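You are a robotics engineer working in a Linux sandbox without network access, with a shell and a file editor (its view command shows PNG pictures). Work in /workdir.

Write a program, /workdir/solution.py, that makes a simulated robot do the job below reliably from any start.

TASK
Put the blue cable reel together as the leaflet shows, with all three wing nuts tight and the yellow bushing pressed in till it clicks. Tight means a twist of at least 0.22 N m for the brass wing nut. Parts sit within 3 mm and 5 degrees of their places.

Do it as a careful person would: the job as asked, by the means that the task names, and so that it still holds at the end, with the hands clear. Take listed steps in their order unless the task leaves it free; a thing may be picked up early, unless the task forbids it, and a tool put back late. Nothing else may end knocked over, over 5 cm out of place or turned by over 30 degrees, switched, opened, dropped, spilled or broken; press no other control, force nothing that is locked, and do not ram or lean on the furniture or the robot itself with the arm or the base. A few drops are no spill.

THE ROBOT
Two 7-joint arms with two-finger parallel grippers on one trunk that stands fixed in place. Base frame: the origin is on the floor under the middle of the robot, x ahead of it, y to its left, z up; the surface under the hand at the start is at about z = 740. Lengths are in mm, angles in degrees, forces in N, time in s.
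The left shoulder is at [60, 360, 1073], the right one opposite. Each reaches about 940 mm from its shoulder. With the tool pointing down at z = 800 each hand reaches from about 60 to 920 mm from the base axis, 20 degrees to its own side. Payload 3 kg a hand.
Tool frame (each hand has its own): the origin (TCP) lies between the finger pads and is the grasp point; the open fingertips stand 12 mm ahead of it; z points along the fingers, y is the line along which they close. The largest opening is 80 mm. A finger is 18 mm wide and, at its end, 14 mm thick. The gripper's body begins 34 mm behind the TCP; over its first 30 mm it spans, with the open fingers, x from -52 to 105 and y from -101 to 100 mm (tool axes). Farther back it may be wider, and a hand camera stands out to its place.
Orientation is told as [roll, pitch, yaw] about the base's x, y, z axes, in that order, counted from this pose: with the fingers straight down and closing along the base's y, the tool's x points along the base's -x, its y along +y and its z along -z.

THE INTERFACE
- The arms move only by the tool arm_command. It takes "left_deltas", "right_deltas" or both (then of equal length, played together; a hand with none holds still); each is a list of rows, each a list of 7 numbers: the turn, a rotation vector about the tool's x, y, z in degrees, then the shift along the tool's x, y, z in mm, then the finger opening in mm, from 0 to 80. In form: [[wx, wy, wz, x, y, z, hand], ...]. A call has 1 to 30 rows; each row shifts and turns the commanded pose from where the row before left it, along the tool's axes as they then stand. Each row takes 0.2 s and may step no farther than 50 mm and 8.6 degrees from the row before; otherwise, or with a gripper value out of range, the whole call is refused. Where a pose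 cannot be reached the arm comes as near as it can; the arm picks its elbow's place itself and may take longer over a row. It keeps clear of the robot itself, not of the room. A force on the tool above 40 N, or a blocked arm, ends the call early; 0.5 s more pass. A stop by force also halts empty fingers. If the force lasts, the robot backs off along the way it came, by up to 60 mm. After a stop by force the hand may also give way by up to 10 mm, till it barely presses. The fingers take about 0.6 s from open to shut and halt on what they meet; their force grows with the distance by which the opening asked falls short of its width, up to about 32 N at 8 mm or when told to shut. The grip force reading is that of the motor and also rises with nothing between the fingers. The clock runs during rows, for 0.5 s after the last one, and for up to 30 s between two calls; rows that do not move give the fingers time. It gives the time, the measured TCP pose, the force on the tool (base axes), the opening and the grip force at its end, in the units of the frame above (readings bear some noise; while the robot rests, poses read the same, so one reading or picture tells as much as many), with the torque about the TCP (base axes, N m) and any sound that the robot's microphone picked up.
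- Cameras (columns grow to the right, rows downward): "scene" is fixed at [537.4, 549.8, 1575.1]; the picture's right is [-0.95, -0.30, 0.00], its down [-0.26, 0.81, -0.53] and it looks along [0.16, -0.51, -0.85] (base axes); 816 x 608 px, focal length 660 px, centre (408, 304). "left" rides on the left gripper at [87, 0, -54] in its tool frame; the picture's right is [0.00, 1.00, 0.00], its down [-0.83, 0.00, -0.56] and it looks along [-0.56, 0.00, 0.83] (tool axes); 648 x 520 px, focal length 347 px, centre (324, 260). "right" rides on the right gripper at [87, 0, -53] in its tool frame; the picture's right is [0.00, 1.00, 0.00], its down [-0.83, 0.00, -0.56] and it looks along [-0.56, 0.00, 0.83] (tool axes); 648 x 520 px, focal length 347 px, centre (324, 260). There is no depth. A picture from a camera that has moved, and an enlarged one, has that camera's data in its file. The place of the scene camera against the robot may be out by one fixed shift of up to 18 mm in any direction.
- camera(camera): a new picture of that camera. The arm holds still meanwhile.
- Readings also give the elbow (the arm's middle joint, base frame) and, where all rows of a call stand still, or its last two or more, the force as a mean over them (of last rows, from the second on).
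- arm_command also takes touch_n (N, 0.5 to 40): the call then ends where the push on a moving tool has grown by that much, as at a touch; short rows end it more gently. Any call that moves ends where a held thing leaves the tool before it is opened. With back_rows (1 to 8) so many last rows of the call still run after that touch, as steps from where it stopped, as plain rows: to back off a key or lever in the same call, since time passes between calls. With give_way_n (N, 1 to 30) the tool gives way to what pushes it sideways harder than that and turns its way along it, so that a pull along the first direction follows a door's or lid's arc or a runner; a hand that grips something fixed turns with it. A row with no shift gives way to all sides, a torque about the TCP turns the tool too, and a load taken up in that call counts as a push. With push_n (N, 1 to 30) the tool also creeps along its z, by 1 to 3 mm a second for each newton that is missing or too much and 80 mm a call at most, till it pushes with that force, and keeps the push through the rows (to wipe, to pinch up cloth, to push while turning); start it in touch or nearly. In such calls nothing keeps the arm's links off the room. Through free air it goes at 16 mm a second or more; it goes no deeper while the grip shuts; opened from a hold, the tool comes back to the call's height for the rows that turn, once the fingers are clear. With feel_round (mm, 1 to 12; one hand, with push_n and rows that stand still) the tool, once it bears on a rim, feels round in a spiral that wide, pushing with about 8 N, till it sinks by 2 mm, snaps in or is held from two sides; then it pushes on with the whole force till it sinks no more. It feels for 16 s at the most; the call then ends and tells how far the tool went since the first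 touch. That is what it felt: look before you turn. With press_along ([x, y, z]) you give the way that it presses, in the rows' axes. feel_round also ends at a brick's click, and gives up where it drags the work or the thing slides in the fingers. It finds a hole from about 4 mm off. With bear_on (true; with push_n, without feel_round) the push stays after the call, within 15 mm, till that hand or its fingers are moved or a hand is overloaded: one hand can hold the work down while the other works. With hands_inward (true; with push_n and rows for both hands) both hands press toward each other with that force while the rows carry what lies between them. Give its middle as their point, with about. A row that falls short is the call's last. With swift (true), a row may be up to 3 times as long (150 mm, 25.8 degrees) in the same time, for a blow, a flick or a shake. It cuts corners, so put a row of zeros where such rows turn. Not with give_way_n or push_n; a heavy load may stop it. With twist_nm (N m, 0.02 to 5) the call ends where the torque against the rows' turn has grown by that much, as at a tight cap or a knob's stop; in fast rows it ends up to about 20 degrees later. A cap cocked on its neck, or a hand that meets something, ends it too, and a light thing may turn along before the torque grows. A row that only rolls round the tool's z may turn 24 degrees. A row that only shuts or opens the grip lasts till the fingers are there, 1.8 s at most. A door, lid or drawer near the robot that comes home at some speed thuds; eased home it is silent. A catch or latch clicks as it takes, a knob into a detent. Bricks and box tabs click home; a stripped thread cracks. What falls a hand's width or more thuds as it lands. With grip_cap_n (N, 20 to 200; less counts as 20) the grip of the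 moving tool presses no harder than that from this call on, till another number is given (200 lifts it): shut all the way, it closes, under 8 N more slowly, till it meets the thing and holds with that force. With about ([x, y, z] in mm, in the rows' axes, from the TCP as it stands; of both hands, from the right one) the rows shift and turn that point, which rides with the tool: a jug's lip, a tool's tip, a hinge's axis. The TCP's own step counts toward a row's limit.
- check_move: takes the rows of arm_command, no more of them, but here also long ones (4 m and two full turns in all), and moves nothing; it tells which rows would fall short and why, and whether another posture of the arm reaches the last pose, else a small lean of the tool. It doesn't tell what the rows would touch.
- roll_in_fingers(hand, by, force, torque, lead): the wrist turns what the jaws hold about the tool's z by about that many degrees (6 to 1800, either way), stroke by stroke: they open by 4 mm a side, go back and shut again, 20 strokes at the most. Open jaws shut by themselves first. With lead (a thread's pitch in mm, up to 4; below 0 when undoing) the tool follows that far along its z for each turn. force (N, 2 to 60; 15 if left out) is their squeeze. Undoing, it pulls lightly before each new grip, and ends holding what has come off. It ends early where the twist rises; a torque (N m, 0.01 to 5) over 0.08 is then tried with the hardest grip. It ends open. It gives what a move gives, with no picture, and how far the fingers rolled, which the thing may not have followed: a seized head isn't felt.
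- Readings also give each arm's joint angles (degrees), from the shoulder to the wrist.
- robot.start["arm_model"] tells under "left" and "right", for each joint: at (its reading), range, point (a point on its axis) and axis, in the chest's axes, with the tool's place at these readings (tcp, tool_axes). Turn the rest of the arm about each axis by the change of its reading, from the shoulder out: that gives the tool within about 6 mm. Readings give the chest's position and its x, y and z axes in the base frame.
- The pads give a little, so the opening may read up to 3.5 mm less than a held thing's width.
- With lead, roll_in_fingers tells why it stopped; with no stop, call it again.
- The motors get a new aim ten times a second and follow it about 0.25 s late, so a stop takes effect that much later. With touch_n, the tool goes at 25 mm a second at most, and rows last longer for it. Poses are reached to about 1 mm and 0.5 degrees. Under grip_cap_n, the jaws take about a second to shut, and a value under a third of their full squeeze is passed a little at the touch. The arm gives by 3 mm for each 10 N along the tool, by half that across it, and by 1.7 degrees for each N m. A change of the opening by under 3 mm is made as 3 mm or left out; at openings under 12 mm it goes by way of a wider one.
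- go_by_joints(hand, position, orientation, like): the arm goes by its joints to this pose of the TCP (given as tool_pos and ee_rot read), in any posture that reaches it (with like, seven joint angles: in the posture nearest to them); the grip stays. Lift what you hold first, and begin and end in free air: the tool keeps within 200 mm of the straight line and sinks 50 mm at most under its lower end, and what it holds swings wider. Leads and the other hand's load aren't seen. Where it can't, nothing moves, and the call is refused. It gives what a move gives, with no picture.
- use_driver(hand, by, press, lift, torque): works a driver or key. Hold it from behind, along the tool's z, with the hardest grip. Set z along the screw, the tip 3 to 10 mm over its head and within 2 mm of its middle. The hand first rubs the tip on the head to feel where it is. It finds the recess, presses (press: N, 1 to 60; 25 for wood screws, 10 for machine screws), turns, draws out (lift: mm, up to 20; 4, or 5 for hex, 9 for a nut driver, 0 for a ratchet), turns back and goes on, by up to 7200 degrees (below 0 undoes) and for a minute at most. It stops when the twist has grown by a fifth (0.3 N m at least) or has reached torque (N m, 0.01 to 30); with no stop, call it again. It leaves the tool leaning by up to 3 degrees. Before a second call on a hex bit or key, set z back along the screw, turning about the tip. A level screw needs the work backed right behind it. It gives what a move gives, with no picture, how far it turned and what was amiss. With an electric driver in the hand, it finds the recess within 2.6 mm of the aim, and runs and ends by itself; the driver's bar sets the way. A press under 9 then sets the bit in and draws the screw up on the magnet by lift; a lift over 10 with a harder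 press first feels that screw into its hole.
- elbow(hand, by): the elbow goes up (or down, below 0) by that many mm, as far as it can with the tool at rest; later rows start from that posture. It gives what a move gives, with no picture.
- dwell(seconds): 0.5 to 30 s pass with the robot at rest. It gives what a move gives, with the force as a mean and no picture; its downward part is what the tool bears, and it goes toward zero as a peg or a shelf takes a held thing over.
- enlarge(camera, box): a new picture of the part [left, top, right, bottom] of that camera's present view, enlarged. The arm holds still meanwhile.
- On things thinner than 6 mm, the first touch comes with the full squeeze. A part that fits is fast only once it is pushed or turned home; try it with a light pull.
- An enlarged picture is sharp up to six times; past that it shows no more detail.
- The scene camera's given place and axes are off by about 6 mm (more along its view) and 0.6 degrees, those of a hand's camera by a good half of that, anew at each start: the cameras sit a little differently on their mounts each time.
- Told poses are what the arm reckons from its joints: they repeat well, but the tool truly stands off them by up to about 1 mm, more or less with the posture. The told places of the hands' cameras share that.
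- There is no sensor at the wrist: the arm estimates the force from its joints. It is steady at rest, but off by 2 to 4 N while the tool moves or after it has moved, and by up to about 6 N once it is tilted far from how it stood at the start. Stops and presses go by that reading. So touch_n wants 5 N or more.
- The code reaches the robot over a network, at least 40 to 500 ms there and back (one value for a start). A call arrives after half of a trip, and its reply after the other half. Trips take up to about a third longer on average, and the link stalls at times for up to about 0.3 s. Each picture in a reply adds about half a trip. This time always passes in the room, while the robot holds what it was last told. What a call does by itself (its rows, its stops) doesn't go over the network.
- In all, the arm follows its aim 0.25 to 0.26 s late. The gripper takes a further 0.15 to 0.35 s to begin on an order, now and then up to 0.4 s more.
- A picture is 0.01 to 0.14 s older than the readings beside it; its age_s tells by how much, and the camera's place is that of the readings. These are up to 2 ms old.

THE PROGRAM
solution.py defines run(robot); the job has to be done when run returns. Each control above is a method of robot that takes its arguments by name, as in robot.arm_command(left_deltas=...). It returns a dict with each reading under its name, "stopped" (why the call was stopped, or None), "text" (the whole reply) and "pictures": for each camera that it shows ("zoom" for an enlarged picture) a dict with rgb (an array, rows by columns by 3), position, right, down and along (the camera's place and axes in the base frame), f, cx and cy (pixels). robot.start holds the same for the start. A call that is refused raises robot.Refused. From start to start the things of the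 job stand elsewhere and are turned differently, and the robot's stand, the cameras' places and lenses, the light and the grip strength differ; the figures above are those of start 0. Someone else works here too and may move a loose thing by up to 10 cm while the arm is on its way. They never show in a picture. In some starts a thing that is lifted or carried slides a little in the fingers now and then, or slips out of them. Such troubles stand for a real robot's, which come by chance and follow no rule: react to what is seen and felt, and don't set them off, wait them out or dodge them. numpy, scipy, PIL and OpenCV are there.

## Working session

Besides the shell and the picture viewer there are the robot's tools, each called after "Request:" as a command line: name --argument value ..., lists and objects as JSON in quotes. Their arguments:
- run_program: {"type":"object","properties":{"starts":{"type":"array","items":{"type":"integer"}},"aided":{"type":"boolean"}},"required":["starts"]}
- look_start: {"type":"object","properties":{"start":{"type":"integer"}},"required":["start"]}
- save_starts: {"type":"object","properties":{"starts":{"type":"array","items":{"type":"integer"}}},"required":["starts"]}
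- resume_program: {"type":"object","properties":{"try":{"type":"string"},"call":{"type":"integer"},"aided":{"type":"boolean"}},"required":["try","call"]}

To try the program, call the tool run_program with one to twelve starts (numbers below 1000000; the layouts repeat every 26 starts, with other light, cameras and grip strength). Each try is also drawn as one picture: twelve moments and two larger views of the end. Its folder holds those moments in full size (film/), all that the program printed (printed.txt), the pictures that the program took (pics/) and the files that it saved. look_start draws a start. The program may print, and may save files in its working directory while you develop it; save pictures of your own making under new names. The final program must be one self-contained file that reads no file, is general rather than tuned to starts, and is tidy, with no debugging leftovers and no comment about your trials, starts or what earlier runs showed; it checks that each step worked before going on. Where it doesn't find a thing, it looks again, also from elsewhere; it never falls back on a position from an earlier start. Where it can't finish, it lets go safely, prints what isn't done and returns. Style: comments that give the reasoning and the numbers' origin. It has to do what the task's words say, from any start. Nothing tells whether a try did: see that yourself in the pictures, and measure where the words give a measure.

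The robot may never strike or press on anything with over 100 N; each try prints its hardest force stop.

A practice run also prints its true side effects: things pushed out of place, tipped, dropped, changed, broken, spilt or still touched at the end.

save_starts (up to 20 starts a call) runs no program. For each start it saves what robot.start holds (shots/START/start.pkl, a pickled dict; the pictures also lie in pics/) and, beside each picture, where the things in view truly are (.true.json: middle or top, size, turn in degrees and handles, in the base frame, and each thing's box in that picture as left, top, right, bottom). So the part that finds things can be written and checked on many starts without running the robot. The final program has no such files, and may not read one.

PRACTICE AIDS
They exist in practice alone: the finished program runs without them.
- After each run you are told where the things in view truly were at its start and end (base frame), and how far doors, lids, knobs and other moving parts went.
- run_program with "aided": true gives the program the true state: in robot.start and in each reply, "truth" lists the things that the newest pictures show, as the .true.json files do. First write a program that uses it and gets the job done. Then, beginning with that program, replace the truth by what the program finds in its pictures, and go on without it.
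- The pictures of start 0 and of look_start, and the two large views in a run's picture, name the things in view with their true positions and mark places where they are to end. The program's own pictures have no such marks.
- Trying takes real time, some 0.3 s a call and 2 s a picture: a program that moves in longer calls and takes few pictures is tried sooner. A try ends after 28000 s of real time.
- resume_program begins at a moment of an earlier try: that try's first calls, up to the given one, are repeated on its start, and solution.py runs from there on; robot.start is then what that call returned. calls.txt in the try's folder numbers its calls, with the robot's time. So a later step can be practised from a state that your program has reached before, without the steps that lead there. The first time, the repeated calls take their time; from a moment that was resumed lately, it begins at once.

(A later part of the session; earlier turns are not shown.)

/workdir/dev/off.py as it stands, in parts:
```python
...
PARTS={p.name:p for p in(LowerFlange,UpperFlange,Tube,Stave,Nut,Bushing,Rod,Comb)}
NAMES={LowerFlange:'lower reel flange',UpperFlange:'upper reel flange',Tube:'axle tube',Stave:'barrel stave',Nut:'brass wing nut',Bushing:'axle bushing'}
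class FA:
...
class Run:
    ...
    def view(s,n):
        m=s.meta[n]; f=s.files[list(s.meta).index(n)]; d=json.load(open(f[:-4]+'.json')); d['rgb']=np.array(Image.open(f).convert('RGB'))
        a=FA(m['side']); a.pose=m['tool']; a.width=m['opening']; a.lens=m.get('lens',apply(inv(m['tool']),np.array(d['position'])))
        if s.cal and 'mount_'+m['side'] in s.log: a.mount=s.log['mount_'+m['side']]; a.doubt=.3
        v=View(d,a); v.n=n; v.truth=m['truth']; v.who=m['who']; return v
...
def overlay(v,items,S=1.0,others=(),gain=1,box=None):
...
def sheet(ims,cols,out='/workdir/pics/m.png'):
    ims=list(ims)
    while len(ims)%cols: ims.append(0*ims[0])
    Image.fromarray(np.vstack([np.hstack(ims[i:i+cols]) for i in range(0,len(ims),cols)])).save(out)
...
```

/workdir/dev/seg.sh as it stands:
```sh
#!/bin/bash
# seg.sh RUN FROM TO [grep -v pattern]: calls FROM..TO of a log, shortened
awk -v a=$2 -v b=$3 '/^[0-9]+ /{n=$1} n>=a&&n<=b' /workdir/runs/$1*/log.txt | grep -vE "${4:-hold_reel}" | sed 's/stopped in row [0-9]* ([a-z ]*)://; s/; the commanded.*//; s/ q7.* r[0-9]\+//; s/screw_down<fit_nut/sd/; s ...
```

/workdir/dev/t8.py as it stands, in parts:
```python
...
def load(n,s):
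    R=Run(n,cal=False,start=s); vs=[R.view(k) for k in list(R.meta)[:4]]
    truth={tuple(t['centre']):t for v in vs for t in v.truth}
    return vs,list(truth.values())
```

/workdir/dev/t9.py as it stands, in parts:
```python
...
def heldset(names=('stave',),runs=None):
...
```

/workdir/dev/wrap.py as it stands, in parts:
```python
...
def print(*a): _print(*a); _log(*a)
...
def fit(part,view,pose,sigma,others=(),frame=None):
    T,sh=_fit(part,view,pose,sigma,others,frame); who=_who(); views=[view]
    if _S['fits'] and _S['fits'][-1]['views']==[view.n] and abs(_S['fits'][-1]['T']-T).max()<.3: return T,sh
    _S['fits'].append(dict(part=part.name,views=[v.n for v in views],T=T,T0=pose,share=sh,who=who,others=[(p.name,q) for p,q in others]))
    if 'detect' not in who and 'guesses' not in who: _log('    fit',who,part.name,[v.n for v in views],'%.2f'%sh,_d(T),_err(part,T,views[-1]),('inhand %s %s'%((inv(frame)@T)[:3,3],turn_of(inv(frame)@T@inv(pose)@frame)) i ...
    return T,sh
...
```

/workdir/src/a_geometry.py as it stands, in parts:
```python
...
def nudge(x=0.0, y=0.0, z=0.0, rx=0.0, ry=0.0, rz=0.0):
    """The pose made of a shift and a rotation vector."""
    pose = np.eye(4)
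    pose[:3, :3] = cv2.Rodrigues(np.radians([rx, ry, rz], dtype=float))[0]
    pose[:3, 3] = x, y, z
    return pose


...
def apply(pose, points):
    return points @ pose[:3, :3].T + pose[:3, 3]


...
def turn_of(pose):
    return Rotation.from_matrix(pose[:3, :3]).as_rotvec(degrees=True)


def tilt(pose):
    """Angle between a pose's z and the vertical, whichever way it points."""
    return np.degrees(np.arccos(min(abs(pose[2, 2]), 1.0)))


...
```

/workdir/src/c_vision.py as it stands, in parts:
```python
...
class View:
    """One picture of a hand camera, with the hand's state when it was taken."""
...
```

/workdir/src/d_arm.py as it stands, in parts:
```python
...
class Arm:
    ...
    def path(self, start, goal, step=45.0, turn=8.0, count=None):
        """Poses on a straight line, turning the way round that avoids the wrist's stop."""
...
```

```bash
cd /workdir; W=200 dev/seg.sh 045_start31 126 206 "all |look_round|is_seated|see_reel|locate_held" | head -90
```

```text
129 l grip<take [885.7 321.2 930.2] y-133.4 l9.8 m-0.20 w 30.4 g 0.1 
130 l grip<take [884.8 320.6 876.1] y-133.4 l9.9 m0.19 w 30.4 g 0.0 
 fit locate<grip stave [131] 0.40 [898.6 329.6 748. ] y-33.4 t0.0 ERR [2.3 2.8 0.5] y0.6 truetilt 0 
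 fit locate<grip stave [131] 0.95 [895.6 325.7 748.1] y-33.5 t0.0 ERR [-0.7 -1.1 0.6] y0.5 truetilt 0 
132 l grip<take [883.3 315.4 865.7] y-133.4 l10.0 m0.05 w 30.4 g 0.0 
133 l grip<take [887.4 315.8 839.6] y-133.4 l10.0 m-0.01 w 30.4 g 0.0 
134 l grip<take [887.1 315.9 839.6] y-133.5 l9.7 m-0.10 w 7.3 g 41.3 
135 l grip<take [887.5 316.3 845.9] y-133.5 l9.8 m-0.22 w 7.3 g 41.1 
136 l carry<bring [770.4 67. 864.6] y-42.6 l8.3 m-0.14 w 6.6 g 41.2 
137 l bring<insert [769.2 67.7 856.7] y-42.6 l8.3 m0.06 w 6.6 g 41.1 
139 l lower<insert [751.9 57. 866.4] y-42.9 l2.7 m-0.13 w 6.6 g 41.4 
140 l lower<insert [751.7 57.1 863.1] y-42.9 l3.0 m0.03 w 6.6 g 40.4 
141 l lower<insert [751.3 55.6 847.3] y-42.8 l3.0 m0.22 w 6.6 g 40.5 touch
143 l fit_stave<g [680.5 63. 849.9] y19.9 l3.0 m0.01 w 6.6 g 41.2 
144 l let_go<fit_stave [680.3 63. 849.9] y20.0 l3.0 m-0.06 w 18.5 g 0.3 
145 l let_go<fit_stave [679.8 63. 869.1] y20.0 l3.0 m-0.15 w 18.5 g 0.1 
146 l look_at_reel<check_reel [679.5 62.9 928.6] y20.0 l3.0 m0.12 w 18.5 g 0.0 
147 l look_at_reel<check_reel [672.9 -0.9 974.4] y-0.1 l0.1 m0.01 w 18.5 g 0.1 
 fit locate<look_at_reel lower flange [148] 0.51 [670.3 -27.9 740.2] y-90.4 t0.0 ERR [ 0.3 -0.9 0.2] y41.6 truetilt 0 
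 fit locate<look_at_reel lower flange [148] 0.73 [670.4 -27.8 740.2] y-130.6 t0.0 ERR [ 0.4 -0.8 0.2] y1.4 truetilt 0 
149 l look_at_reel<check_reel [ 629.5 -28. 1000.1] y0.0 l0.2 m-0.09 w 18.5 g 0.1 
151 l look_at_reel<check_reel [656. 10.2 974.9] y-69.9 l0.1 m0.11 w 18.5 g 0.0 
153 l look_at_reel<check_reel [701.6 -2.3 974.8] y-139.9 l0.2 m0.12 w 18.5 g 0.0 
 FOUND stave [668.6 154.1 743.7] y-44.8 t82.3 z2 0.13 xup -0.99 ERR [-0.6 -0.1 -0.1] y-142.8 truetilt 97
== STATE 162 fit_stave
 HOLD left stave cost 170 w70 lean 28 -> 70 [651. 375. 837.5] y90.0 t0.0
165 l grip<stand_free [667.1 127.8 941.7] y-82.9 l28.2 m0.07 w 79.9 g 0.1 
166 l grip<stand_free [667. 127.9 793.6] y-83.0 l28.2 m-0.02 w 79.9 g 0.1 
 fit grip<stand_free stave [167] 0.85 [669.5 153.8 744.5] y-42.6 t82.9 ERR [ 0.1 -0.5 0.2] y-140.6 truetilt 97 inhand [-5.4 46.4 -5.5] [ 0.6 0. -0.3]
168 l grip<stand_free [670.4 121.8 784. ] y-83.5 l27.7 m0.12 w 79.9 g 0.0 
169 l grip<stand_free [673.9 112.8 760.5] y-83.4 l27.7 m0.25 w 79.9 g 0.0 touch
170 l grip<stand_free [673.8 112.8 760.4] y-83.5 l27.7 m0.25 w 70.0 g 40.9 
171 l grip<stand_free [673.6 112.7 766.3] y-83.5 l27.6 m0.03 w 70.0 g 40.9 
173 l carry<set_down [650.5 363.5 802.9] y-89.8 l69.8 m0.13 w 69.6 g 39.0 
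174 l set_down<stand_free [651.5 364. 806.2] y-89.8 l69.8 m-0.01 w 69.6 g 39.0 
175 l set_down<stand_free [651.3 364. 791.7] y-90.0 l70.0 m-0.05 w 69.6 g 38.6 touch
176 l set_down<stand_free [651.3 364. 791.7] y-90.0 l70.0 m-0.04 w 79.5 g 0.0 
177 l set_down<stand_free [651. 343.6 798.9] y-90.0 l70.0 m-0.21 w 79.5 g 0.0 
 FOUND stave [652.1 375.5 740. ] y84.5 t0.0 z2 1.00 xup 0.00 ERR [ 0.8 -0.4 0.5] y-0.5 truetilt 0
 HOLD left stave cost 0 w7 lean 0 -> 0 [684.3 41.9 748. ] y78.5 t0.0
190 l grip<take [652.2 375.5 931.4] y-5.4 l0.3 m0.05 w 30.0 g 0.1 
191 l grip<take [652.4 375.6 866.8] y-5.5 l0.3 m0.15 w 30.0 g 0.1 
 fit locate<grip stave [192] 0.92 [653.2 375.9 740. ] y84.8 t0.0 ERR [1.9 0. 0.5] y-0.2 truetilt 0 
193 l grip<take [653.6 375.6 853.9] y-5.4 l0.3 m0.17 w 30.0 g 0.2 
194 l grip<take [652.9 376.1 831.7] y-5.5 l0.3 m0.26 w 30.0 g 0.1 
195 l grip<take [652.9 376.1 831.7] y-5.5 l0.3 m0.26 w 7.3 g 41.1 
196 l grip<take [653.1 376.4 837.8] y-5.5 l0.3 m0.05 w 7.3 g 40.8 
197 l carry<bring [688.1 60.9 855.7] y-11.7 l0.2 m-0.05 w 7.3 g 41.0 
198 l bring<insert [687.5 61.9 856.6] y-11.7 l0.1 m-0.10 w 7.3 g 41.0 
200 l lower<insert [684.4 41.3 861.7] y-12.2 l0.1 m-0.02 w 7.3 g 40.8 
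201 l lower<insert [684.4 41.5 859.7] y-12.2 l0.1 m0.15 w 7.3 g 41.1 
202 l lower<insert [685.3 42. 853.5] y-12.1 l0.4 m0.15 w 7.3 g 41.6 touch
203 l insert<fit_stave [684.5 41.9 864.7] y-12.2 l0.1 m-0.07 w 7.3 g 40.8 
204 l bring<insert [688.4 60.7 864.6] y-12.2 l0.1 m0.08 w 7.3 g 40.9 
206 l lower<insert [682.9 41.7 864.2] y-13.4 l2.0 m-0.03 w 7.3 g 41.1 
```

```bash
cd /workdir; W=170 dev/seg.sh 045_start31 300 660 "all |look_round|is_seated|see_reel|locate_held|drag_free|free_hands|look_at_reel|lower<|bring<" | head -150
```

```text
 FOUND stave [848.3 360.1 748.5] y-34.5 t9.1 z2 0.99 xup -0.16 ERR [ 0.8 -0.2 0.1] y0.5 truetilt 9
== STATE 305 recover
 HOLD left stave cost 120 w7 lean 15 -> 15 [711.5 44.1 748. ] y56.5 t0.0
308 l grip<take [850.2 334.6 930.5] y-135.2 l15.0 m-0.02 w 30.4 g 0.1 
309 l grip<take [851.4 333.9 877.9] y-135.4 l15.0 m0.16 w 30.4 g 0.0 
 fit grip<take stave [310] 0.83 [847.9 359.6 748.4] y-34.5 t9.3 ERR [ 0.5 -1. -0.1] y0.5 truetilt 9 inhand [ -7. 3. -47.] [ 0.4 0.1 -0.1]
311 l grip<take [852. 335. 866.8] y-135.5 l15.0 m0.08 w 30.4 g 0.1 
312 l grip<take [853.2 342.6 839.5] y-135.7 l15.4 m0.25 w 30.4 g 0.0 
313 l grip<take [853.2 342.7 839.4] y-135.7 l15.4 m0.25 w 6.9 g 41.1 
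314 l grip<take [853.6 342.8 845.8] y-135.7 l15.4 m0.05 w 6.9 g 41.7 
315 l carry<bring [732.9 52.1 863.1] y-43.5 l15.0 m0.01 w 6.9 g 41.4 
322 l fit_stave<g [645.9 54.1 843. ] y21.2 l14.8 m-0.13 w 6.9 g 41.3 
323 l let_go<fit_stave [645.7 54.1 843. ] y21.3 l14.8 m-0.03 w 18.8 g 0.0 
324 l let_go<fit_stave [645.3 53.8 865. ] y21.3 l14.8 m-0.13 w 18.8 g 0.1 
== STATE 327 fit_stave
 FOUND stave [650.9 141.7 744.2] y152.3 t89.7 z2 0.00 xup -0.99 ERR [0.3 0.1 0.3] y88.3 truetilt 90
 FOUND stave [661.5 239.9 743.9] y156.4 t89.7 z2 0.00 xup -0.99 ERR [ 0.3 -1. -0. ] y92.4 truetilt 90
 HOLD left stave cost 200 w70 lean 7 -> 0 [612.2 281.1 746.1] y-60.0 t90.0
359 l grip<stand_free [629.3 162.5 929.6] y-115.6 l7.0 m0.34 w 79.9 g 0.0 
360 l grip<stand_free [629.7 161.8 784.7] y-115.7 l6.8 m0.29 w 79.9 g 0.1 
 fit grip<stand_free stave [361] 0.80 [661.2 238.9 743.7] y153.9 t90.0 ERR [-0.1 -2. -0.4] y89.9 truetilt 90 inhand [20.3 41.8 -0.4] [ 0.3 -0. -0.1]
362 l grip<stand_free [627.6 162.2 772.6] y-115.7 l6.7 m0.10 w 79.9 g 0.0 
363 l grip<stand_free [626.7 162.3 758.9] y-115.7 l6.8 m0.15 w 79.9 g 0.0 touch
364 l grip<stand_free [626.8 162.3 758.9] y-115.7 l6.8 m0.14 w 69.6 g 40.9 
365 l grip<stand_free [626.8 162.4 764.9] y-115.7 l6.8 m0.06 w 69.6 g 41.1 
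366 l carry<set_down [654.2 208.8 767.6] y-60.4 l0.4 m0.11 w 69.6 g 41.0 
367 l set_down<stand_free [654.2 208.8 773.8] y-60.4 l0.3 m0.07 w 69.6 g 40.7 
368 l set_down<stand_free [654.5 208.1 759.2] y-59.9 l0.4 m0.16 w 69.6 g 41.2 touch
369 l set_down<stand_free [653.9 209.2 759.1] y-59.9 l0.4 m0.17 w 79.9 g 0.0 
370 l set_down<stand_free [653.9 209. 770.2] y-59.9 l0.4 m0.03 w 79.9 g 0.1 
 FOUND stave [659.5 201.1 744.1] y-152.0 t89.7 z2 0.01 xup -0.99 ERR [ 0.1 -0.6 0.2] y88.0 truetilt 90
 FOUND stave [625. 250.8 744. ] y-148.1 t89.8 z2 0.00 xup -0.99 ERR [ 0.4 -0.9 0.1] y91.9 truetilt 90
 FOUND stave [648.7 143.5 743.9] y32.3 t89.7 z2 0.00 xup -0.99 ERR [ 0.5 -0.7 0. ] y-87.7 truetilt 90
 HOLD left stave cost 200 w70 lean 7 -> 0 [707.1 426.2 746.1] y150.0 t90.0
412 l grip<stand_free [602.2 213. 929.8] y-59.6 l7.1 m0.25 w 79.9 g 0.1 
413 l grip<stand_free [602.3 213.2 784.5] y-59.7 l7.1 m0.06 w 79.9 g 0.1 
 fit grip<stand_free stave [414] 0.79 [649.4 143.6 743.8] y33.7 t89.6 ERR [ 1. -0.7 0. ] y-86.3 truetilt 90 inhand [ 24.5 -41. -0.4] [ 0.2 -0. 0.2]
415 l grip<stand_free [603.9 214.1 772.2] y-59.7 l7.2 m0.15 w 79.9 g 0.1 
416 l grip<stand_free [605. 214.9 759.2] y-59.7 l7.1 m0.32 w 79.9 g 0.2 touch
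417 l grip<stand_free [605. 214.9 759.2] y-59.7 l7.1 m0.32 w 69.6 g 40.9 
418 l grip<stand_free [605.3 214.7 764.9] y-59.7 l7.1 m0.16 w 69.6 g 41.0 
419 l carry<set_down [634.9 468.2 775.2] y-30.1 l0.4 m0.03 w 69.6 g 41.1 
420 l set_down<stand_free [634. 468.1 773.1] y-30.1 l0.2 m0.04 w 69.6 g 41.3 
421 l set_down<stand_free [635. 468. 759.3] y-30.1 l0.2 m0.22 w 69.6 g 41.3 touch
422 l set_down<stand_free [635. 467.9 759.3] y-30.1 l0.2 m0.22 w 79.9 g 0.0 
423 l set_down<stand_free [634.5 468.6 770.1] y-30.1 l0.2 m0.01 w 79.9 g 0.0 
 FOUND stave [624.4 471.8 754.3] y-130.9 t88.8 z2 0.02 xup 0.99 ERR [-0.2 -0.7 3.4] y79.1 truetilt 90
!! STUCK fit_stave no way to grip the stave line ['fit_stave', 'take']
== STATE 432 stuck
 FOUND stave [707.6 425.5 743.9] y63.5 t89.6 z2 0.01 xup -0.99 ERR [ 0.2 -0.1 0.2] y-86.5 truetilt 90
441 l park<arm_on [479.7 399.9 998.9] y0.1 l0.3 m0.30 w 79.9 g 0.1 
== STATE 443 recover
444 r park<arm_on [ 480.3 -400.9 999.6] y-0.2 l0.3 m-0.01 w 79.9 g 0.1 
 HOLD left stave cost 200 w70 lean 7 -> 0 [647.1 441.2 746.1] y150.0 t90.0
447 l grip<stand_free [633. 463. 929.6] y-30.1 l7.0 m0.00 w 79.9 g 0.0 
448 l grip<stand_free [632.5 462.9 784.8] y-30.0 l7.1 m0.20 w 79.9 g 0.0 
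 fit grip<stand_free stave [449] 0.84 [707.9 426.2 743.9] y64.3 t89.5 ERR [0.5 0.5 0.3] y-85.7 truetilt 90 inhand [ 41.4 -23.1 -0.4] [0.1 0.1 0. ]
450 l grip<stand_free [633.3 464.9 773. ] y-30.0 l7.1 m0.12 w 79.9 g 0.0 
451 l grip<stand_free [634.2 465.6 759.5] y-30.0 l7.4 m0.14 w 79.9 g 0.1 touch
452 l grip<stand_free [634.1 465.6 759.4] y-30.0 l7.4 m0.16 w 69.6 g 40.5 
453 l grip<stand_free [633.9 466.1 766. ] y-30.0 l7.4 m-0.10 w 69.6 g 41.0 
454 l carry<set_down [574.8 483.2 768.6] y-29.8 l0.2 m-0.06 w 69.6 g 41.3 
455 l set_down<stand_free [574.6 483. 772.3] y-29.9 l0.1 m-0.11 w 69.6 g 41.5 
456 l set_down<stand_free [575.2 483. 759.4] y-29.8 l0.1 m0.20 w 69.6 g 40.8 touch
457 l set_down<stand_free [575.2 483. 759.4] y-29.8 l0.1 m0.20 w 79.9 g 0.1 
458 l set_down<stand_free [574.8 483.3 769.9] y-29.8 l0.1 m-0.18 w 79.9 g 0.1 
 FOUND stave [565.4 488. 744. ] y57.6 t89.6 z2 0.01 xup -0.99 ERR [ 0.3 -0. 0.2] y-92.4 truetilt 90
 HOLD left stave cost 200 w70 lean 8 -> 0 [609.9 488.8 746.1] y-30.0 t90.0
470 l grip<stand_free [571.9 478.4 930.4] y-30.0 l7.5 m-0.01 w 79.9 g 0.0 
471 l grip<stand_free [571.3 478.4 784.1] y-30.1 l7.5 m0.19 w 79.9 g 0.1 
 fit grip<stand_free stave [472] 0.73 [566.3 487.9 744.2] y58.6 t89.8 ERR [1.4 0. 0.3] y-91.4 truetilt 90 inhand [-40.3 23.5 -0.1] [0.1 0.1 0.2]
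473 l grip<stand_free [574. 479.1 771.4] y-29.6 l7.8 m0.14 w 79.9 g 0.1 
474 l grip<stand_free [574.9 480.1 759.7] y-29.6 l7.7 m0.16 w 79.9 g 0.1 touch
475 l grip<stand_free [574.9 480.2 759.7] y-29.6 l7.8 m0.17 w 69.6 g 41.0 
476 l grip<stand_free [574.8 480.4 765.6] y-29.6 l7.8 m0.05 w 69.6 g 41.4 
477 l carry<set_down [619.4 483.4 768.8] y-30.2 l0.2 m0.05 w 69.6 g 40.5 
478 l set_down<stand_free [620.2 483.1 773.4] y-30.2 l0.4 m-0.11 w 69.6 g 41.2 
479 l set_down<stand_free [620.8 483.1 759.8] y-30.2 l0.4 m0.34 w 69.6 g 41.0 touch
480 l set_down<stand_free [619.8 483.3 759.9] y-30.2 l0.4 m0.32 w 79.9 g 0.1 
481 l set_down<stand_free [620. 483.3 771. ] y-30.2 l0.3 m-0.07 w 79.9 g 0.1 
 FOUND stave [690.8 442.1 744.2] y-121.6 t89.8 z2 0.00 xup -0.99 ERR [ 0.2 -0.4 0.2] y88.4 truetilt 90
 FOUND stave [725.3 442.1 744.1] y-121.1 t89.9 z2 0.00 xup -0.99 ERR [ 0.5 -0.4 0.1] y88.9 truetilt 90
 FOUND stave [657.1 519.8 744.2] y-119.1 t89.8 z2 0.00 xup -0.99 ERR [ 0.3 -0.7 0.2] y90.9 truetilt 90
 FOUND stave [657.8 554. 744.2] y-119.5 t89.9 z2 0.00 xup -0.99 ERR [ 0.1 -0.4 0.1] y90.5 truetilt 90
 FOUND stave [646.5 585.1 744.1] y-118.6 t89.8 z2 0.00 xup -0.99 ERR [-0.2 0.7 0.1] y91.4 truetilt 90
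!! STUCK fit_stave no way to grip the stave line ['fit_stave', 'take']
== STATE 550 stuck
 FOUND stave [646.4 584.9 744.1] y-116.7 t89.5 z2 0.01 xup -0.99 ERR [-0.2 0.5 0.3] y93.3 truetilt 90
559 l park<arm_on [ 479.8 400.4 1001. ] y0.2 l0.1 m0.11 w 79.9 g 0.0 
== STATE 561 recover
562 r park<arm_on [ 478.9 -400.2 1000.1] y-0.1 l0.1 m-0.10 w 79.9 g 0.1 
 HOLD left stave cost 200 w70 lean 8 -> 0 [609.9 488.8 746.1] y-30.0 t90.0
565 l grip<stand_free [722. 547.9 930.1] y-30.3 l8.2 m0.14 w 79.9 g 0.1 
566 l grip<stand_free [721.6 548. 784.9] y-30.2 l8.2 m0.08 w 79.9 g 0.0 
 fit grip<stand_free stave [567] 0.66 [646.8 585.8 744.2] y-117.0 t89.5 ERR [0.1 1.4 0.5] y93.0 truetilt 90 inhand [-40.7 24.7 -0.2] [ 0.1 -0. -0. ]
568 l grip<stand_free [721.2 546.7 773.6] y-30.1 l7.8 m0.30 w 79.9 g 0.1 
569 l grip<stand_free [720.5 545.2 759.9] y-30.1 l7.8 m0.18 w 79.9 g 0.2 touch
570 l grip<stand_free [720.6 545.3 759.9] y-30.1 l7.9 m0.18 w 69.6 g 41.5 
571 l grip<stand_free [720.6 545.1 766.1] y-30.1 l7.8 m-0.04 w 69.6 g 40.9 
572 l carry<set_down [682.9 446.7 769.3] y-30.1 l0.5 m0.09 w 69.6 g 41.1 
573 l set_down<stand_free [682.9 446.6 773.5] y-30.1 l0.4 m-0.06 w 69.6 g 41.0 
574 l set_down<stand_free [683.1 446.8 759.8] y-30.1 l0.0 m0.22 w 69.6 g 41.6 touch
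575 l set_down<stand_free [683.1 446.8 759.8] y-30.1 l0.0 m0.22 w 79.9 g 0.1 
576 l set_down<stand_free [682.9 447.1 770.1] y-30.1 l0.0 m-0.21 w 79.9 g 0.0 
 FOUND stave [692.4 441.4 743.9] y61.1 t89.9 z2 0.00 xup -0.99 ERR [ 0.7 -0.8 -0.2] y-88.9 truetilt 90
 HOLD left stave cost 200 w70 lean 7 -> 0 [647.1 441.2 746.1] y150.0 t90.0
588 l grip<stand_free [617. 478.1 930.3] y-28.9 l7.3 m0.16 w 79.9 g 0.1 
589 l grip<stand_free [616.2 478.3 784.3] y-29.0 l7.2 m0.00 w 79.9 g 0.0 
 fit grip<stand_free stave [590] 0.86 [693.1 441.9 744. ] y62.0 t89.8 ERR [ 1.5 -0.3 -0. ] y-88.0 truetilt 90 inhand [ 42.1 -22.8 -0. ] [0.1 0.1 0. ]
591 l grip<stand_free [618.3 479.3 772.3] y-29.6 l7.3 m0.13 w 79.9 g 0.1 
592 l grip<stand_free [618.5 480.5 759. ] y-29.6 l7.1 m0.31 w 79.9 g 0.1 touch
593 l grip<stand_free [619.5 480.6 759.1] y-29.2 l7.1 m0.31 w 70.0 g 41.1 
594 l grip<stand_free [619.4 480.7 764.8] y-29.2 l7.1 m0.09 w 70.0 g 41.4 
595 l carry<set_down [575.5 483.1 768.2] y-29.8 l0.0 m0.21 w 70.0 g 40.8 
596 l set_down<stand_free [575.4 482.9 772.9] y-29.8 l0.1 m0.04 w 70.0 g 40.7 
597 l set_down<stand_free [575. 482.7 759.1] y-29.8 l0.1 m0.38 w 70.0 g 41.0 touch
598 l set_down<stand_free [575. 482.7 759.1] y-29.8 l0.0 m0.38 w 79.9 g 0.0 
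599 l set_down<stand_free [574.8 482.5 769.9] y-29.8 l0.0 m-0.17 w 79.9 g 0.1 
 FOUND stave [564.6 488.3 744. ] y54.1 t89.3 z2 0.01 xup -0.99 ERR [ 0.3 -0.1 0.4] y-94.9 truetilt 90
 HOLD left stave cost 190 w70 lean 21 -> 70 [651. 465. 742.5] y-30.0 t0.0
611 l grip<stand_free [644.6 434.9 930.2] y-28.8 l20.4 m0.34 w 79.9 g 0.0 
612 l grip<stand_free [645.8 435.4 785.8] y-28.9 l20.4 m0.23 w 79.9 g 0.2 
 fit grip<stand_free stave [613] 0.77 [564.6 488.4 744.1] y55.9 t89.5 ERR [ 0.3 -0.1 0.4] y-93.1 truetilt 90 inhand [-41. 24.1 -0.4] [ 0.2 0.1 -0.1]
614 l grip<stand_free [642.8 438.1 775.4] y-29.1 l20.8 m0.25 w 79.9 g 0.0 
615 l grip<stand_free [640.6 441.7 761.1] y-29.3 l20.6 m0.28 w 79.5 g 0.0 
616 l grip<stand_free [640.7 441. 760.6] y-29.2 l20.7 m0.35 w 69.6 g 41.0 
617 l grip<stand_free [640.2 441.8 763.5] y-29.0 l20.9 m0.09 w 69.6 g 40.6 
619 l carry<set_down [637.4 472.6 839.1] y-30.0 l69.9 m-0.52 w 69.6 g 40.8 
620 l set_down<stand_free [637.6 472.6 844.3] y-30.0 l69.9 m-0.34 w 69.6 g 41.2 
621 l set_down<stand_free [637.5 472.3 829.8] y-30.0 l69.9 m-0.21 w 69.6 g 40.8 touch
622 l set_down<stand_free [637.5 472.3 829.8] y-30.0 l69.9 m-0.21 w 79.9 g 0.0 
623 l set_down<stand_free [627.7 478.3 834.2] y-30.0 l69.9 m-0.28 w 79.9 g 0.0 
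 FOUND stave [650.2 464.7 740. ] y-29.5 t0.0 z2 1.00 xup 0.00 ERR [-0.2 -0.3 0.5] y179.5 truetilt 180
 HOLD left stave cost 0 w7 lean 0 -> 0 [707.2 48.5 748. ] y58.0 t0.0
636 l grip<take [650.7 464.9 931.2] y-119.5 l0.3 m0.04 w 30.4 g 0.0 
637 l grip<take [650.1 464.8 865.1] y-119.4 l0.2 m0.16 w 30.4 g 0.0 
 fit locate<grip stave [638] 0.94 [650.2 464.2 739.8] y-28.8 t0.0 ERR [-0.2 -0.9 0.3] y-179.8 truetilt 180 
639 l grip<take [651. 463.6 853.7] y-118.9 l0.3 m0.10 w 30.4 g 0.0 
640 l grip<take [650.1 463.6 832.1] y-118.9 l0.3 m0.27 w 30.4 g 0.0 
641 l grip<take [650.1 463.7 832. ] y-118.9 l0.3 m0.27 w 7.3 g 41.2 
642 l grip<take [650.2 463.8 837.8] y-118.9 l0.2 m0.13 w 7.3 g 41.4 
643 l carry<bring [718.8 66. 858. ] y-32.2 l0.3 m-0.04 w 7.3 g 41.4 
650 l fit_stave<g [643.2 61.9 840.2] y29.2 l0.2 m-0.03 w 7.3 g 40.7 
651 l let_go<fit_stave [643.1 61.9 839.2] y29.1 l0.2 m0.19 w 19.5 g 0.1 
652 l let_go<fit_stave [642.9 62.1 861.8] y29.1 l0.3 m0.16 w 19.5 g 0.1 
== STATE 655 fit_stave
656 l park<arm_on [480. 400.3 999.5] y0.0 l0.1 m0.05 w 19.5 g 0.1 
 HOLD right upper flange cost 0 w45 lean 0 -> 0 [676.1 -0.2 836. ] y27.2 t0.0
```

```bash
cd /workdir; FORCE=1 W=220 dev/seg.sh 045_start31 135 148 "all " ; cat dev/off.py; ls runs/045_start31 runs/045_start31/pics | head -30
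```

```text
135 l grip<take [887.5 316.3 845.9] y-133.5 l9.8 f [ 0.1 -0.9 -0.8] m-0.22 w 7.3 g 41.1 
136 l carry<bring [770.4 67. 864.6] y-42.6 l8.3 f [ 0.2 1.6 -1. ] m-0.14 w 6.6 g 41.2 
137 l bring<insert [769.2 67.7 856.7] y-42.6 l8.3 f [-0.1 -0.2 1. ] m0.06 w 6.6 g 41.1 
 fit locate_held<see_held stave [138] 0.49 [759.8 76.2 766. ] y56.5 t0.3 ERR [ 0.5 -0.2 0.4] y1.5 truetilt 2 inhand [-0.5 -0.4 91.6] [-0.2 -0.1 0.9]
 fit locate_held<see_held stave [138] 0.67 [758.6 77. 766.2] y55.7 t1.8 ERR [ 0.6 -0.1 0.6] y0.7 truetilt 2 inhand [ 0.9 -0.7 91.6] [0.4 1.7 0.8]
 fit locate_held<see_held stave [138] 0.74 [759.6 76.3 754.8] y57.4 t4.7 ERR [ 3.3 -2.7 -10.9] y2.4 truetilt 2 inhand [ -1.9 -0.6 102.7] [0.2 0.5 0. ]
 fit locate_held<see_held stave [138] 0.71 [759.5 76.4 755.4] y57.4 t4.6 ERR [ 3.2 -2.5 -10.3] y2.4 truetilt 2 inhand [ -1.8 -0.5 102.2] [ 0.2 0.4 -0. ]
 fit locate_held<see_held stave [138] 0.75 [759.6 76.3 754.7] y57.5 t4.7 ERR [ 3.3 -2.7 -11. ] y2.5 truetilt 2 inhand [ -2. -0.5 102.8] [ 0.1 0.6 -0.1]
 fit locate_held<see_held stave [138] 0.39 [757.5 77.6 757. ] y58.8 t3.9 ERR [ 0.8 -1.1 -8.6] y3.8 truetilt 2 inhand [ 0.7 -1. 100.8] [ 0.1 -0.2 -1.5]
 fit locate_held<see_held stave [138] 0.76 [759.6 76.2 754.2] y57.4 t5.5 ERR [ 3.7 -3.3 -11.6] y2.4 truetilt 2 inhand [ -2.1 -0.7 103.3] [ 0. 1.4 -0. ]
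 fit see_reel<bring lower flange [138] 0.88 [710.2 -1.5 740.7] y-152.8 t0.0 ERR [ 1.2 -0.5 0.7] y-0.8 truetilt 0 
139 l lower<insert [751.9 57. 866.4] y-42.9 l2.7 f [ 0.7 0.3 -1.5] m-0.13 w 6.6 g 41.4 
140 l lower<insert [751.7 57.1 863.1] y-42.9 l3.0 f [ 1.2 0.5 -0.6] m0.03 w 6.6 g 40.4 
141 l lower<insert [751.3 55.6 847.3] y-42.8 l3.0 f [0.5 0.1 0.7] m0.22 w 6.6 g 40.5 touch
143 l fit_stave<g [680.5 63. 849.9] y19.9 l3.0 f [3. 1.1 4.1] m0.01 w 6.6 g 41.2 
144 l let_go<fit_stave [680.3 63. 849.9] y20.0 l3.0 f [1.2 0.7 0.4] m-0.06 w 18.5 g 0.3 
145 l let_go<fit_stave [679.8 63. 869.1] y20.0 l3.0 f [-0.4 0.4 -0.4] m-0.15 w 18.5 g 0.1 
146 l look_at_reel<check_reel [679.5 62.9 928.6] y20.0 l3.0 f [-0.2 0.1 0. ] m0.12 w 18.5 g 0.0 
147 l look_at_reel<check_reel [672.9 -0.9 974.4] y-0.1 l0.1 f [ 0.9 1.6 -0.8] m0.01 w 18.5 g 0.1 
 fit locate<see_reel lower flange [148] 0.11 [713.8 -0.9 740. ] y-90.8 t0.0 ERR [43.8 26.1 0. ] y41.2 truetilt 0 
 fit locate<see_reel lower flange [148] 0.20 [704. 2.3 740. ] y-84.0 t0.0 ERR [34. 29.3 0. ] y48.0 truetilt 0 
 fit locate<look_at_reel lower flange [148] 0.51 [670.3 -27.9 740.2] y-90.4 t0.0 ERR [ 0.3 -0.9 0.2] y41.6 truetilt 0 
 fit locate<look_at_reel lower flange [148] 0.73 [670.4 -27.8 740.2] y-130.6 t0.0 ERR [ 0.4 -0.8 0.2] y1.4 truetilt 0 
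import sys,json,glob,pickle,time,os
from PIL import Image
exec(''.join(open(f).read() for f in sorted(glob.glob('/workdir/src/[a-e]*.py'))))
if os.path.exists('/workdir/pics/m.png'): os.remove('/workdir/pics/m.png')
np.set_printoptions(precision=2,suppress=True,linewidth=200)
PARTS={p.name:p for p in(LowerFlange,UpperFlange,Tube,Stave,Nut,Bushing,Rod,Comb)}
NAMES={LowerFlange:'lower reel flange',UpperFlange:'upper reel flange',Tube:'axle tube',Stave:'barrel stave',Nut:'brass wing nut',Bushing:'axle bushing'}
class FA:
    def __init__(s,side): s.mount=np.eye(4); s.side=side; s.doubt=4
class Run:
    def __init__(s,n,cal=True,start=''):
        s.dir=glob.glob('/workdir/runs/%03d_start%s'%(n,start or '*'))[0]; s.log=pickle.load(open(glob.glob(s.dir+'/**/log.pkl',recursive=True)[0],'rb')); s.meta={m['n']:m for m in s.log['views']}; s.cal=cal; s.files=sorted((f for f in glob.glob(s.dir+'/pics/*.png') if not os.path.basename(f).startswith('000') and 'scene' not in f),key=lambda f:int(os.path.basename(f).split('_')[0])); s.fits=s.log['fits']; s.files=s.files[len(s.files)-len(s.meta):]
    def view(s,n):
        m=s.meta[n]; f=s.files[list(s.meta).index(n)]; d=json.load(open(f[:-4]+'.json')); d['rgb']=np.array(Image.open(f).convert('RGB'))
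        a=FA(m['side']); a.pose=m['tool']; a.width=m['opening']; a.lens=m.get('lens',apply(inv(m['tool']),np.array(d['position'])))
        if s.cal and 'mount_'+m['side'] in s.log: a.mount=s.log['mount_'+m['side']]; a.doubt=.3
        v=View(d,a); v.n=n; v.truth=m['truth']; v.who=m['who']; return v
def truepose(part,t):
    T=upright(t['centre'],t['foot_top_z'][0],t['yaw']+(90 if part is Stave else 0))
    return T@nudge(x=3.9) if part is Stave else T
def overlay(v,items,S=1.0,others=(),gain=1,box=None):
    im=cv2.resize(np.clip(v.rgb[...,:3]*gain,0,255).astype(np.uint8),None,fx=S,fy=S,interpolation=cv2.INTER_CUBIC)
    for j,(part,pose) in enumerate(items):
        E=v.visible_edges(part,pose,others)
        if not len(E): continue
        T=inv(v.pose)@pose; at=v.project(T,E)[0]; m,n,s=v.match(T,E,2); ok=(norm(m-at,axis=1)<1.2)&(s>2*FAINT)
        for q,o in zip((at+.5)*S-.5,ok): cv2.circle(im,(int(q[0]*16),int(q[1]*16)),16,(0,255,0) if o else (255,0,0),-1,cv2.LINE_AA,4)
    if box: im=im[int(box[1]*S):int(box[3]*S),int(box[0]*S):int(box[2]*S)].copy()
    cv2.putText(im,str(v.n),(4,14),0,0.5,(255,0,255),1)
    return im
def sheet(ims,cols,out='/workdir/pics/m.png'):
    ims=list(ims)
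    while len(ims)%cols: ims.append(0*ims[0])
    Image.fromarray(np.vstack([np.hstack(ims[i:i+cols]) for i in range(0,len(ims),cols)])).save(out)
def desc(T): return 'xyz %s yaw %.1f tilt %.1f'%(T[:3,3],heading(T[:3,0]),tilt(T))
runs/045_start31:
calls.txt
film
film.png
log.pkl
log.txt
pics
printed.txt
solution.py

runs/045_start31/pics:
000_left.json
000_left.png
000_right.json
000_right.png
000_scene.json
000_scene.png
002_right.json
002_right.png
004_right.json
004_right.png
008_left.json
008_left.png
011_left.json
011_left.png
014_left.json
014_left.png
018_left.json
018_left.png
028_left.json
```

```bash
cd /workdir; cat > /tmp/a.py <<'P'
exec(open('/workdir/dev/off.py').read())
R=Run(45,start=31); v=R.view(138)
F=[f for f in R.fits if f['views']==[138] and f['part']=='stave']
print([ (round(f['share'],2)) for f in F])
ims=[overlay(v,[],1.6,box=(120,100,520,520))]+[overlay(v,[(Stave,F[i]['T'])],1.6,box=(120,100,520,520)) for i in (1,-1)]
sheet(ims,3)
P
python3 /tmp/a.py
```

```text
[np.float64(0.49), np.float64(0.67), np.float64(0.74), np.float64(0.71), np.float64(0.75), np.float64(0.39), np.float64(0.76)]
```

View /workdir/pics/m.png

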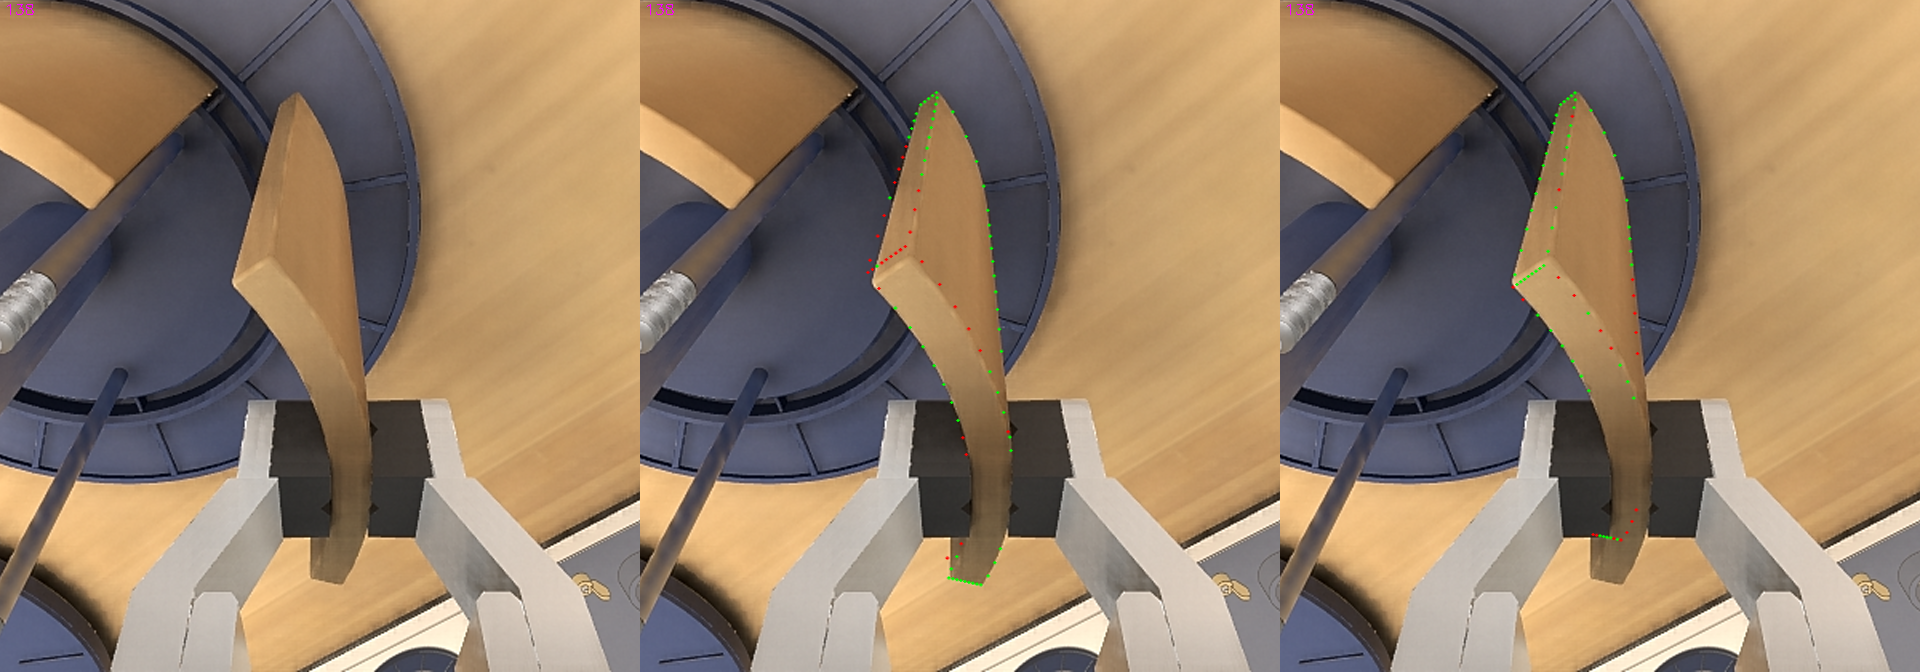

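```bash
cd /workdir; ls dev; cat > dev/heldset.py <<'P'
exec(open('/workdir/dev/off.py').read())
out=[]
for d in sorted(glob.glob('/workdir/runs/0[3-9]*_start*')):
    n,st=os.path.basename(d).split('_start')
    if int(n)<36 or not os.path.exists(d+'/log.pkl'): continue
    try: R=Run(int(n),start=st)
    except Exception as e: print(d,e); continue
    seen=set()
    for f in R.fits:
        if 'see_held' in f['who'] and f['views'][0] not in seen:
            k=f['views'][0]; seen.add(k); m=R.meta[k]
            if not m['truth'] or len(R.files)!=len(R.meta): continue
            part=PARTS[f['part']]; c=apply(f['T0'],np.array([-3.9 if part is Stave else 0,0,part.height/2]))
            ts=[t for t in m['truth'] if t['name']==NAMES[part]]
            if not ts: continue
            t=min(ts,key=lambda t:norm(c-t['centre']))
            out.append(dict(run=int(n),start=st,n=k,part=f['part'],T0=f['T0'],t=t,file=R.files[list(R.meta).index(k)],meta={a:b for a,b in m.items() if a!='truth'},e0=c-t['centre']))
pickle.dump(out,open('/tmp/heldset.pkl','wb'))
import collections
print(collections.Counter(o['part'] for o in out))
for o in out:
    if norm(o['e0'])>2.8 or (o['t'].get('tilt') or 0)%180>1: print(o['run'],o['start'],o['n'],o['part'],o['e0'],o['t'].get('tilt'),o['meta']['opening'])
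print(out[0]['t'])
P
python3 dev/heldset.py
```

```text
base0.py
base1.py
brief.sh
c1.py
ed.py
g1.py
g2.py
g3.py
g4.py
geo.py
mock.py
mont.py
mountL.pkl
off.py
p0.pkl
res.sh
resid.py
seg.sh
show.py
state.py
sum.sh
t1.py
t10.py
t11.py
t12.py
t13.py
t2.py
t3.py
t4.py
t5.py
t6.py
t7.py
t8.py
t9.py
wrap.py
x1.py
x2.py
x3.py
x4.py
x5.py
x6.py
Counter({'stave': 147, 'wing nut': 60, 'bushing': 32, 'upper flange': 26, 'axle tube': 20})
37 1 472 bushing [-1.4  -0.23  0.98] 2 40.9
40 5 145 stave [ 0.69 -1.09 -4.28] 1 7.0
40 5 151 stave [ 0.65 -1.47 -4.35] 0 7.0
40 5 157 stave [ 0.56 -0.99 -3.54] 1 7.0
41 3 62 stave [ 1.79 -0.91  9.71] 7 6.9
41 3 68 stave [ 1.   -2.49 -0.69] 3 6.9
41 3 74 stave [ 4.11 -4.69 -3.07] 2 6.9
41 3 184 stave [ 2.13 -0.26  0.61] 2 7.2
41 3 466 bushing [ 0.05 -1.06  0.73] 2 41.1
43 10 128 stave [ 3.11 -2.4   8.24] 1 6.7
43 6 117 stave [-0.4  -0.73 -0.77] 2 6.4
45 31 138 stave [-0.25 -0.34 -0.26] 2 6.6
45 31 199 stave [ 1.09 -0.92  8.39] 0 7.3
45 31 205 stave [ 2.92 -0.24  0.46] 1 7.3
45 31 211 stave [ 2.37 -0.4  -2.08] 0 7.3
45 34 72 stave [ 2.64 -1.94  0.31] 0 7.4
{'name': 'brass wing nut', 'centre': [707.0, -65.0, 887.0], 'size': [34.0, 15.0, 19.0], 'yaw': 10.0, 'tilt': 0, 'foot_top_z': [878.0, 897.0]}
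```

```bash
cd /workdir; cat > dev/hs.py <<'P'
exec(open('/workdir/dev/off.py').read())
H=pickle.load(open('/tmp/heldset.pkl','rb'))
def hview(o):
    f=o['file']; m=o['meta']; d=json.load(open(f[:-4]+'.json')); d['rgb']=np.array(Image.open(f).convert('RGB'))
    a=FA(m['side']); a.pose=m['tool']; a.width=m['opening']; a.lens=m['lens']; a.mount=m['mount']; a.doubt=.3
    v=View(d,a); v.n=o['n']; return v
def herr(o,T):
    part=PARTS[o['part']]
    return apply(T,np.array([-3.9 if part is Stave else 0,0,part.height/2]))-o['t']['centre']
def get(r,n): return [o for o in H if o['run']==r and o['n']==n][0]
P
cat > /tmp/a.py <<'P'
exec(open('/workdir/dev/hs.py').read())
rng=np.random.default_rng(0); ims=[]
for key in ((45,138),(45,199),(45,211),(41,62),(43,128),(43,117)):
    o=get(*key); v=hview(o); tool=v.tool; res=[]
    T0=nudge(*-o['e0'])@o['T0']
    for k in range(40):
        S=tool@nudge(*rng.normal(size=6)*(2,.3,2,1.5,3,2))@inv(tool)@T0
        T,sh=fit(Stave,v,S,(3,1,3,2,3,3),frame=tool); res.append((sh,T))
    res.sort(key=lambda r:-r[0]); print(key,o['t']['tilt'],o['meta']['opening'])
    for sh,T in res[:4]: print('   %.2f'%sh,herr(o,T),'tilt %.1f'%tilt(T),turn_of(inv(tool)@T@inv(o['T0'])@tool))
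    ims.append(overlay(v,[(Stave,res[0][1])],1.3,box=(170,100,480,520)))
sheet(ims,3)
P
python3 /tmp/a.py
```

```text
(45, 138) 2 6.6
   0.87 [ 1.17 -0.37  0.35] tilt 2.5 [0.48 2.29 1.93]
   0.87 [ 1.01 -0.32  0.38] tilt 2.6 [0.37 2.42 2.24]
   0.86 [ 1.12 -0.37  0.35] tilt 2.5 [0.44 2.33 2.04]
   0.85 [ 1.04 -0.34  0.37] tilt 2.6 [0.41 2.38 2.2 ]
(45, 199) 0 7.3
   0.87 [ 2.91 -0.1  -3.2 ] tilt 0.9 [ 0.01  1.09 -2.01]
   0.82 [ 1.08 -0.05  0.43] tilt 0.1 [ 0.18  0.15 -0.59]
   0.81 [ 1.05 -0.04  0.45] tilt 0.1 [ 0.17  0.16 -0.6 ]
   0.81 [ 1.06 -0.04  0.44] tilt 0.1 [ 0.17  0.15 -0.59]
(45, 211) 0 7.3
   0.88 [ 1.63 -0.38 -1.22] tilt 0.3 [0.05 0.07 0.69]
   0.87 [ 1.22 -0.37 -0.66] tilt 0.2 [ 0.08 -0.03  1.05]
   0.85 [ 2.   -0.37 -2.  ] tilt 0.5 [0.03 0.34 0.42]
   0.85 [ 1.73 -0.37 -1.57] tilt 0.4 [0.04 0.24 0.61]
(41, 62) 7 6.9
   0.71 [-3.81  4.97 -1.77] tilt 6.3 [-0.01  6.32 -5.22]
   0.68 [-1.27  2.1   1.69] tilt 3.6 [0.21 3.64 2.72]
   0.65 [0.04 0.78 0.58] tilt 1.7 [0.18 1.71 2.62]
   0.64 [-1.78  2.63  1.51] tilt 2.3 [0.42 2.3  2.91]
(43, 128) 1 6.7
   0.88 [ 0.71 -0.48 -1.73] tilt 1.2 [ 0.04  1.23 -3.74]
   0.88 [ 0.8  -0.51 -1.86] tilt 1.2 [ 0.05  1.24 -3.83]
   0.82 [ 0.17 -0.1  -0.13] tilt 0.7 [ 0.19  0.75 -3.53]
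   0.81 [ 0.17 -0.11 -0.2 ] tilt 0.8 [ 0.2   0.78 -3.49]
(43, 117) 2 6.4
   0.87 [ 0.58 -0.74 -0.47] tilt 2.0 [ 0.09 -1.95 -2.14]
   0.82 [ 4.36 -2.83 -1.99] tilt 3.2 [ 0.75 -2.99 -1.83]
   0.81 [ 0.83 -0.83 -0.29] tilt 1.3 [ 0.14 -1.17 -2.05]
   0.79 [ 0.8  -0.98 -0.32] tilt 1.3 [ 0.18 -1.17 -1.77]
```

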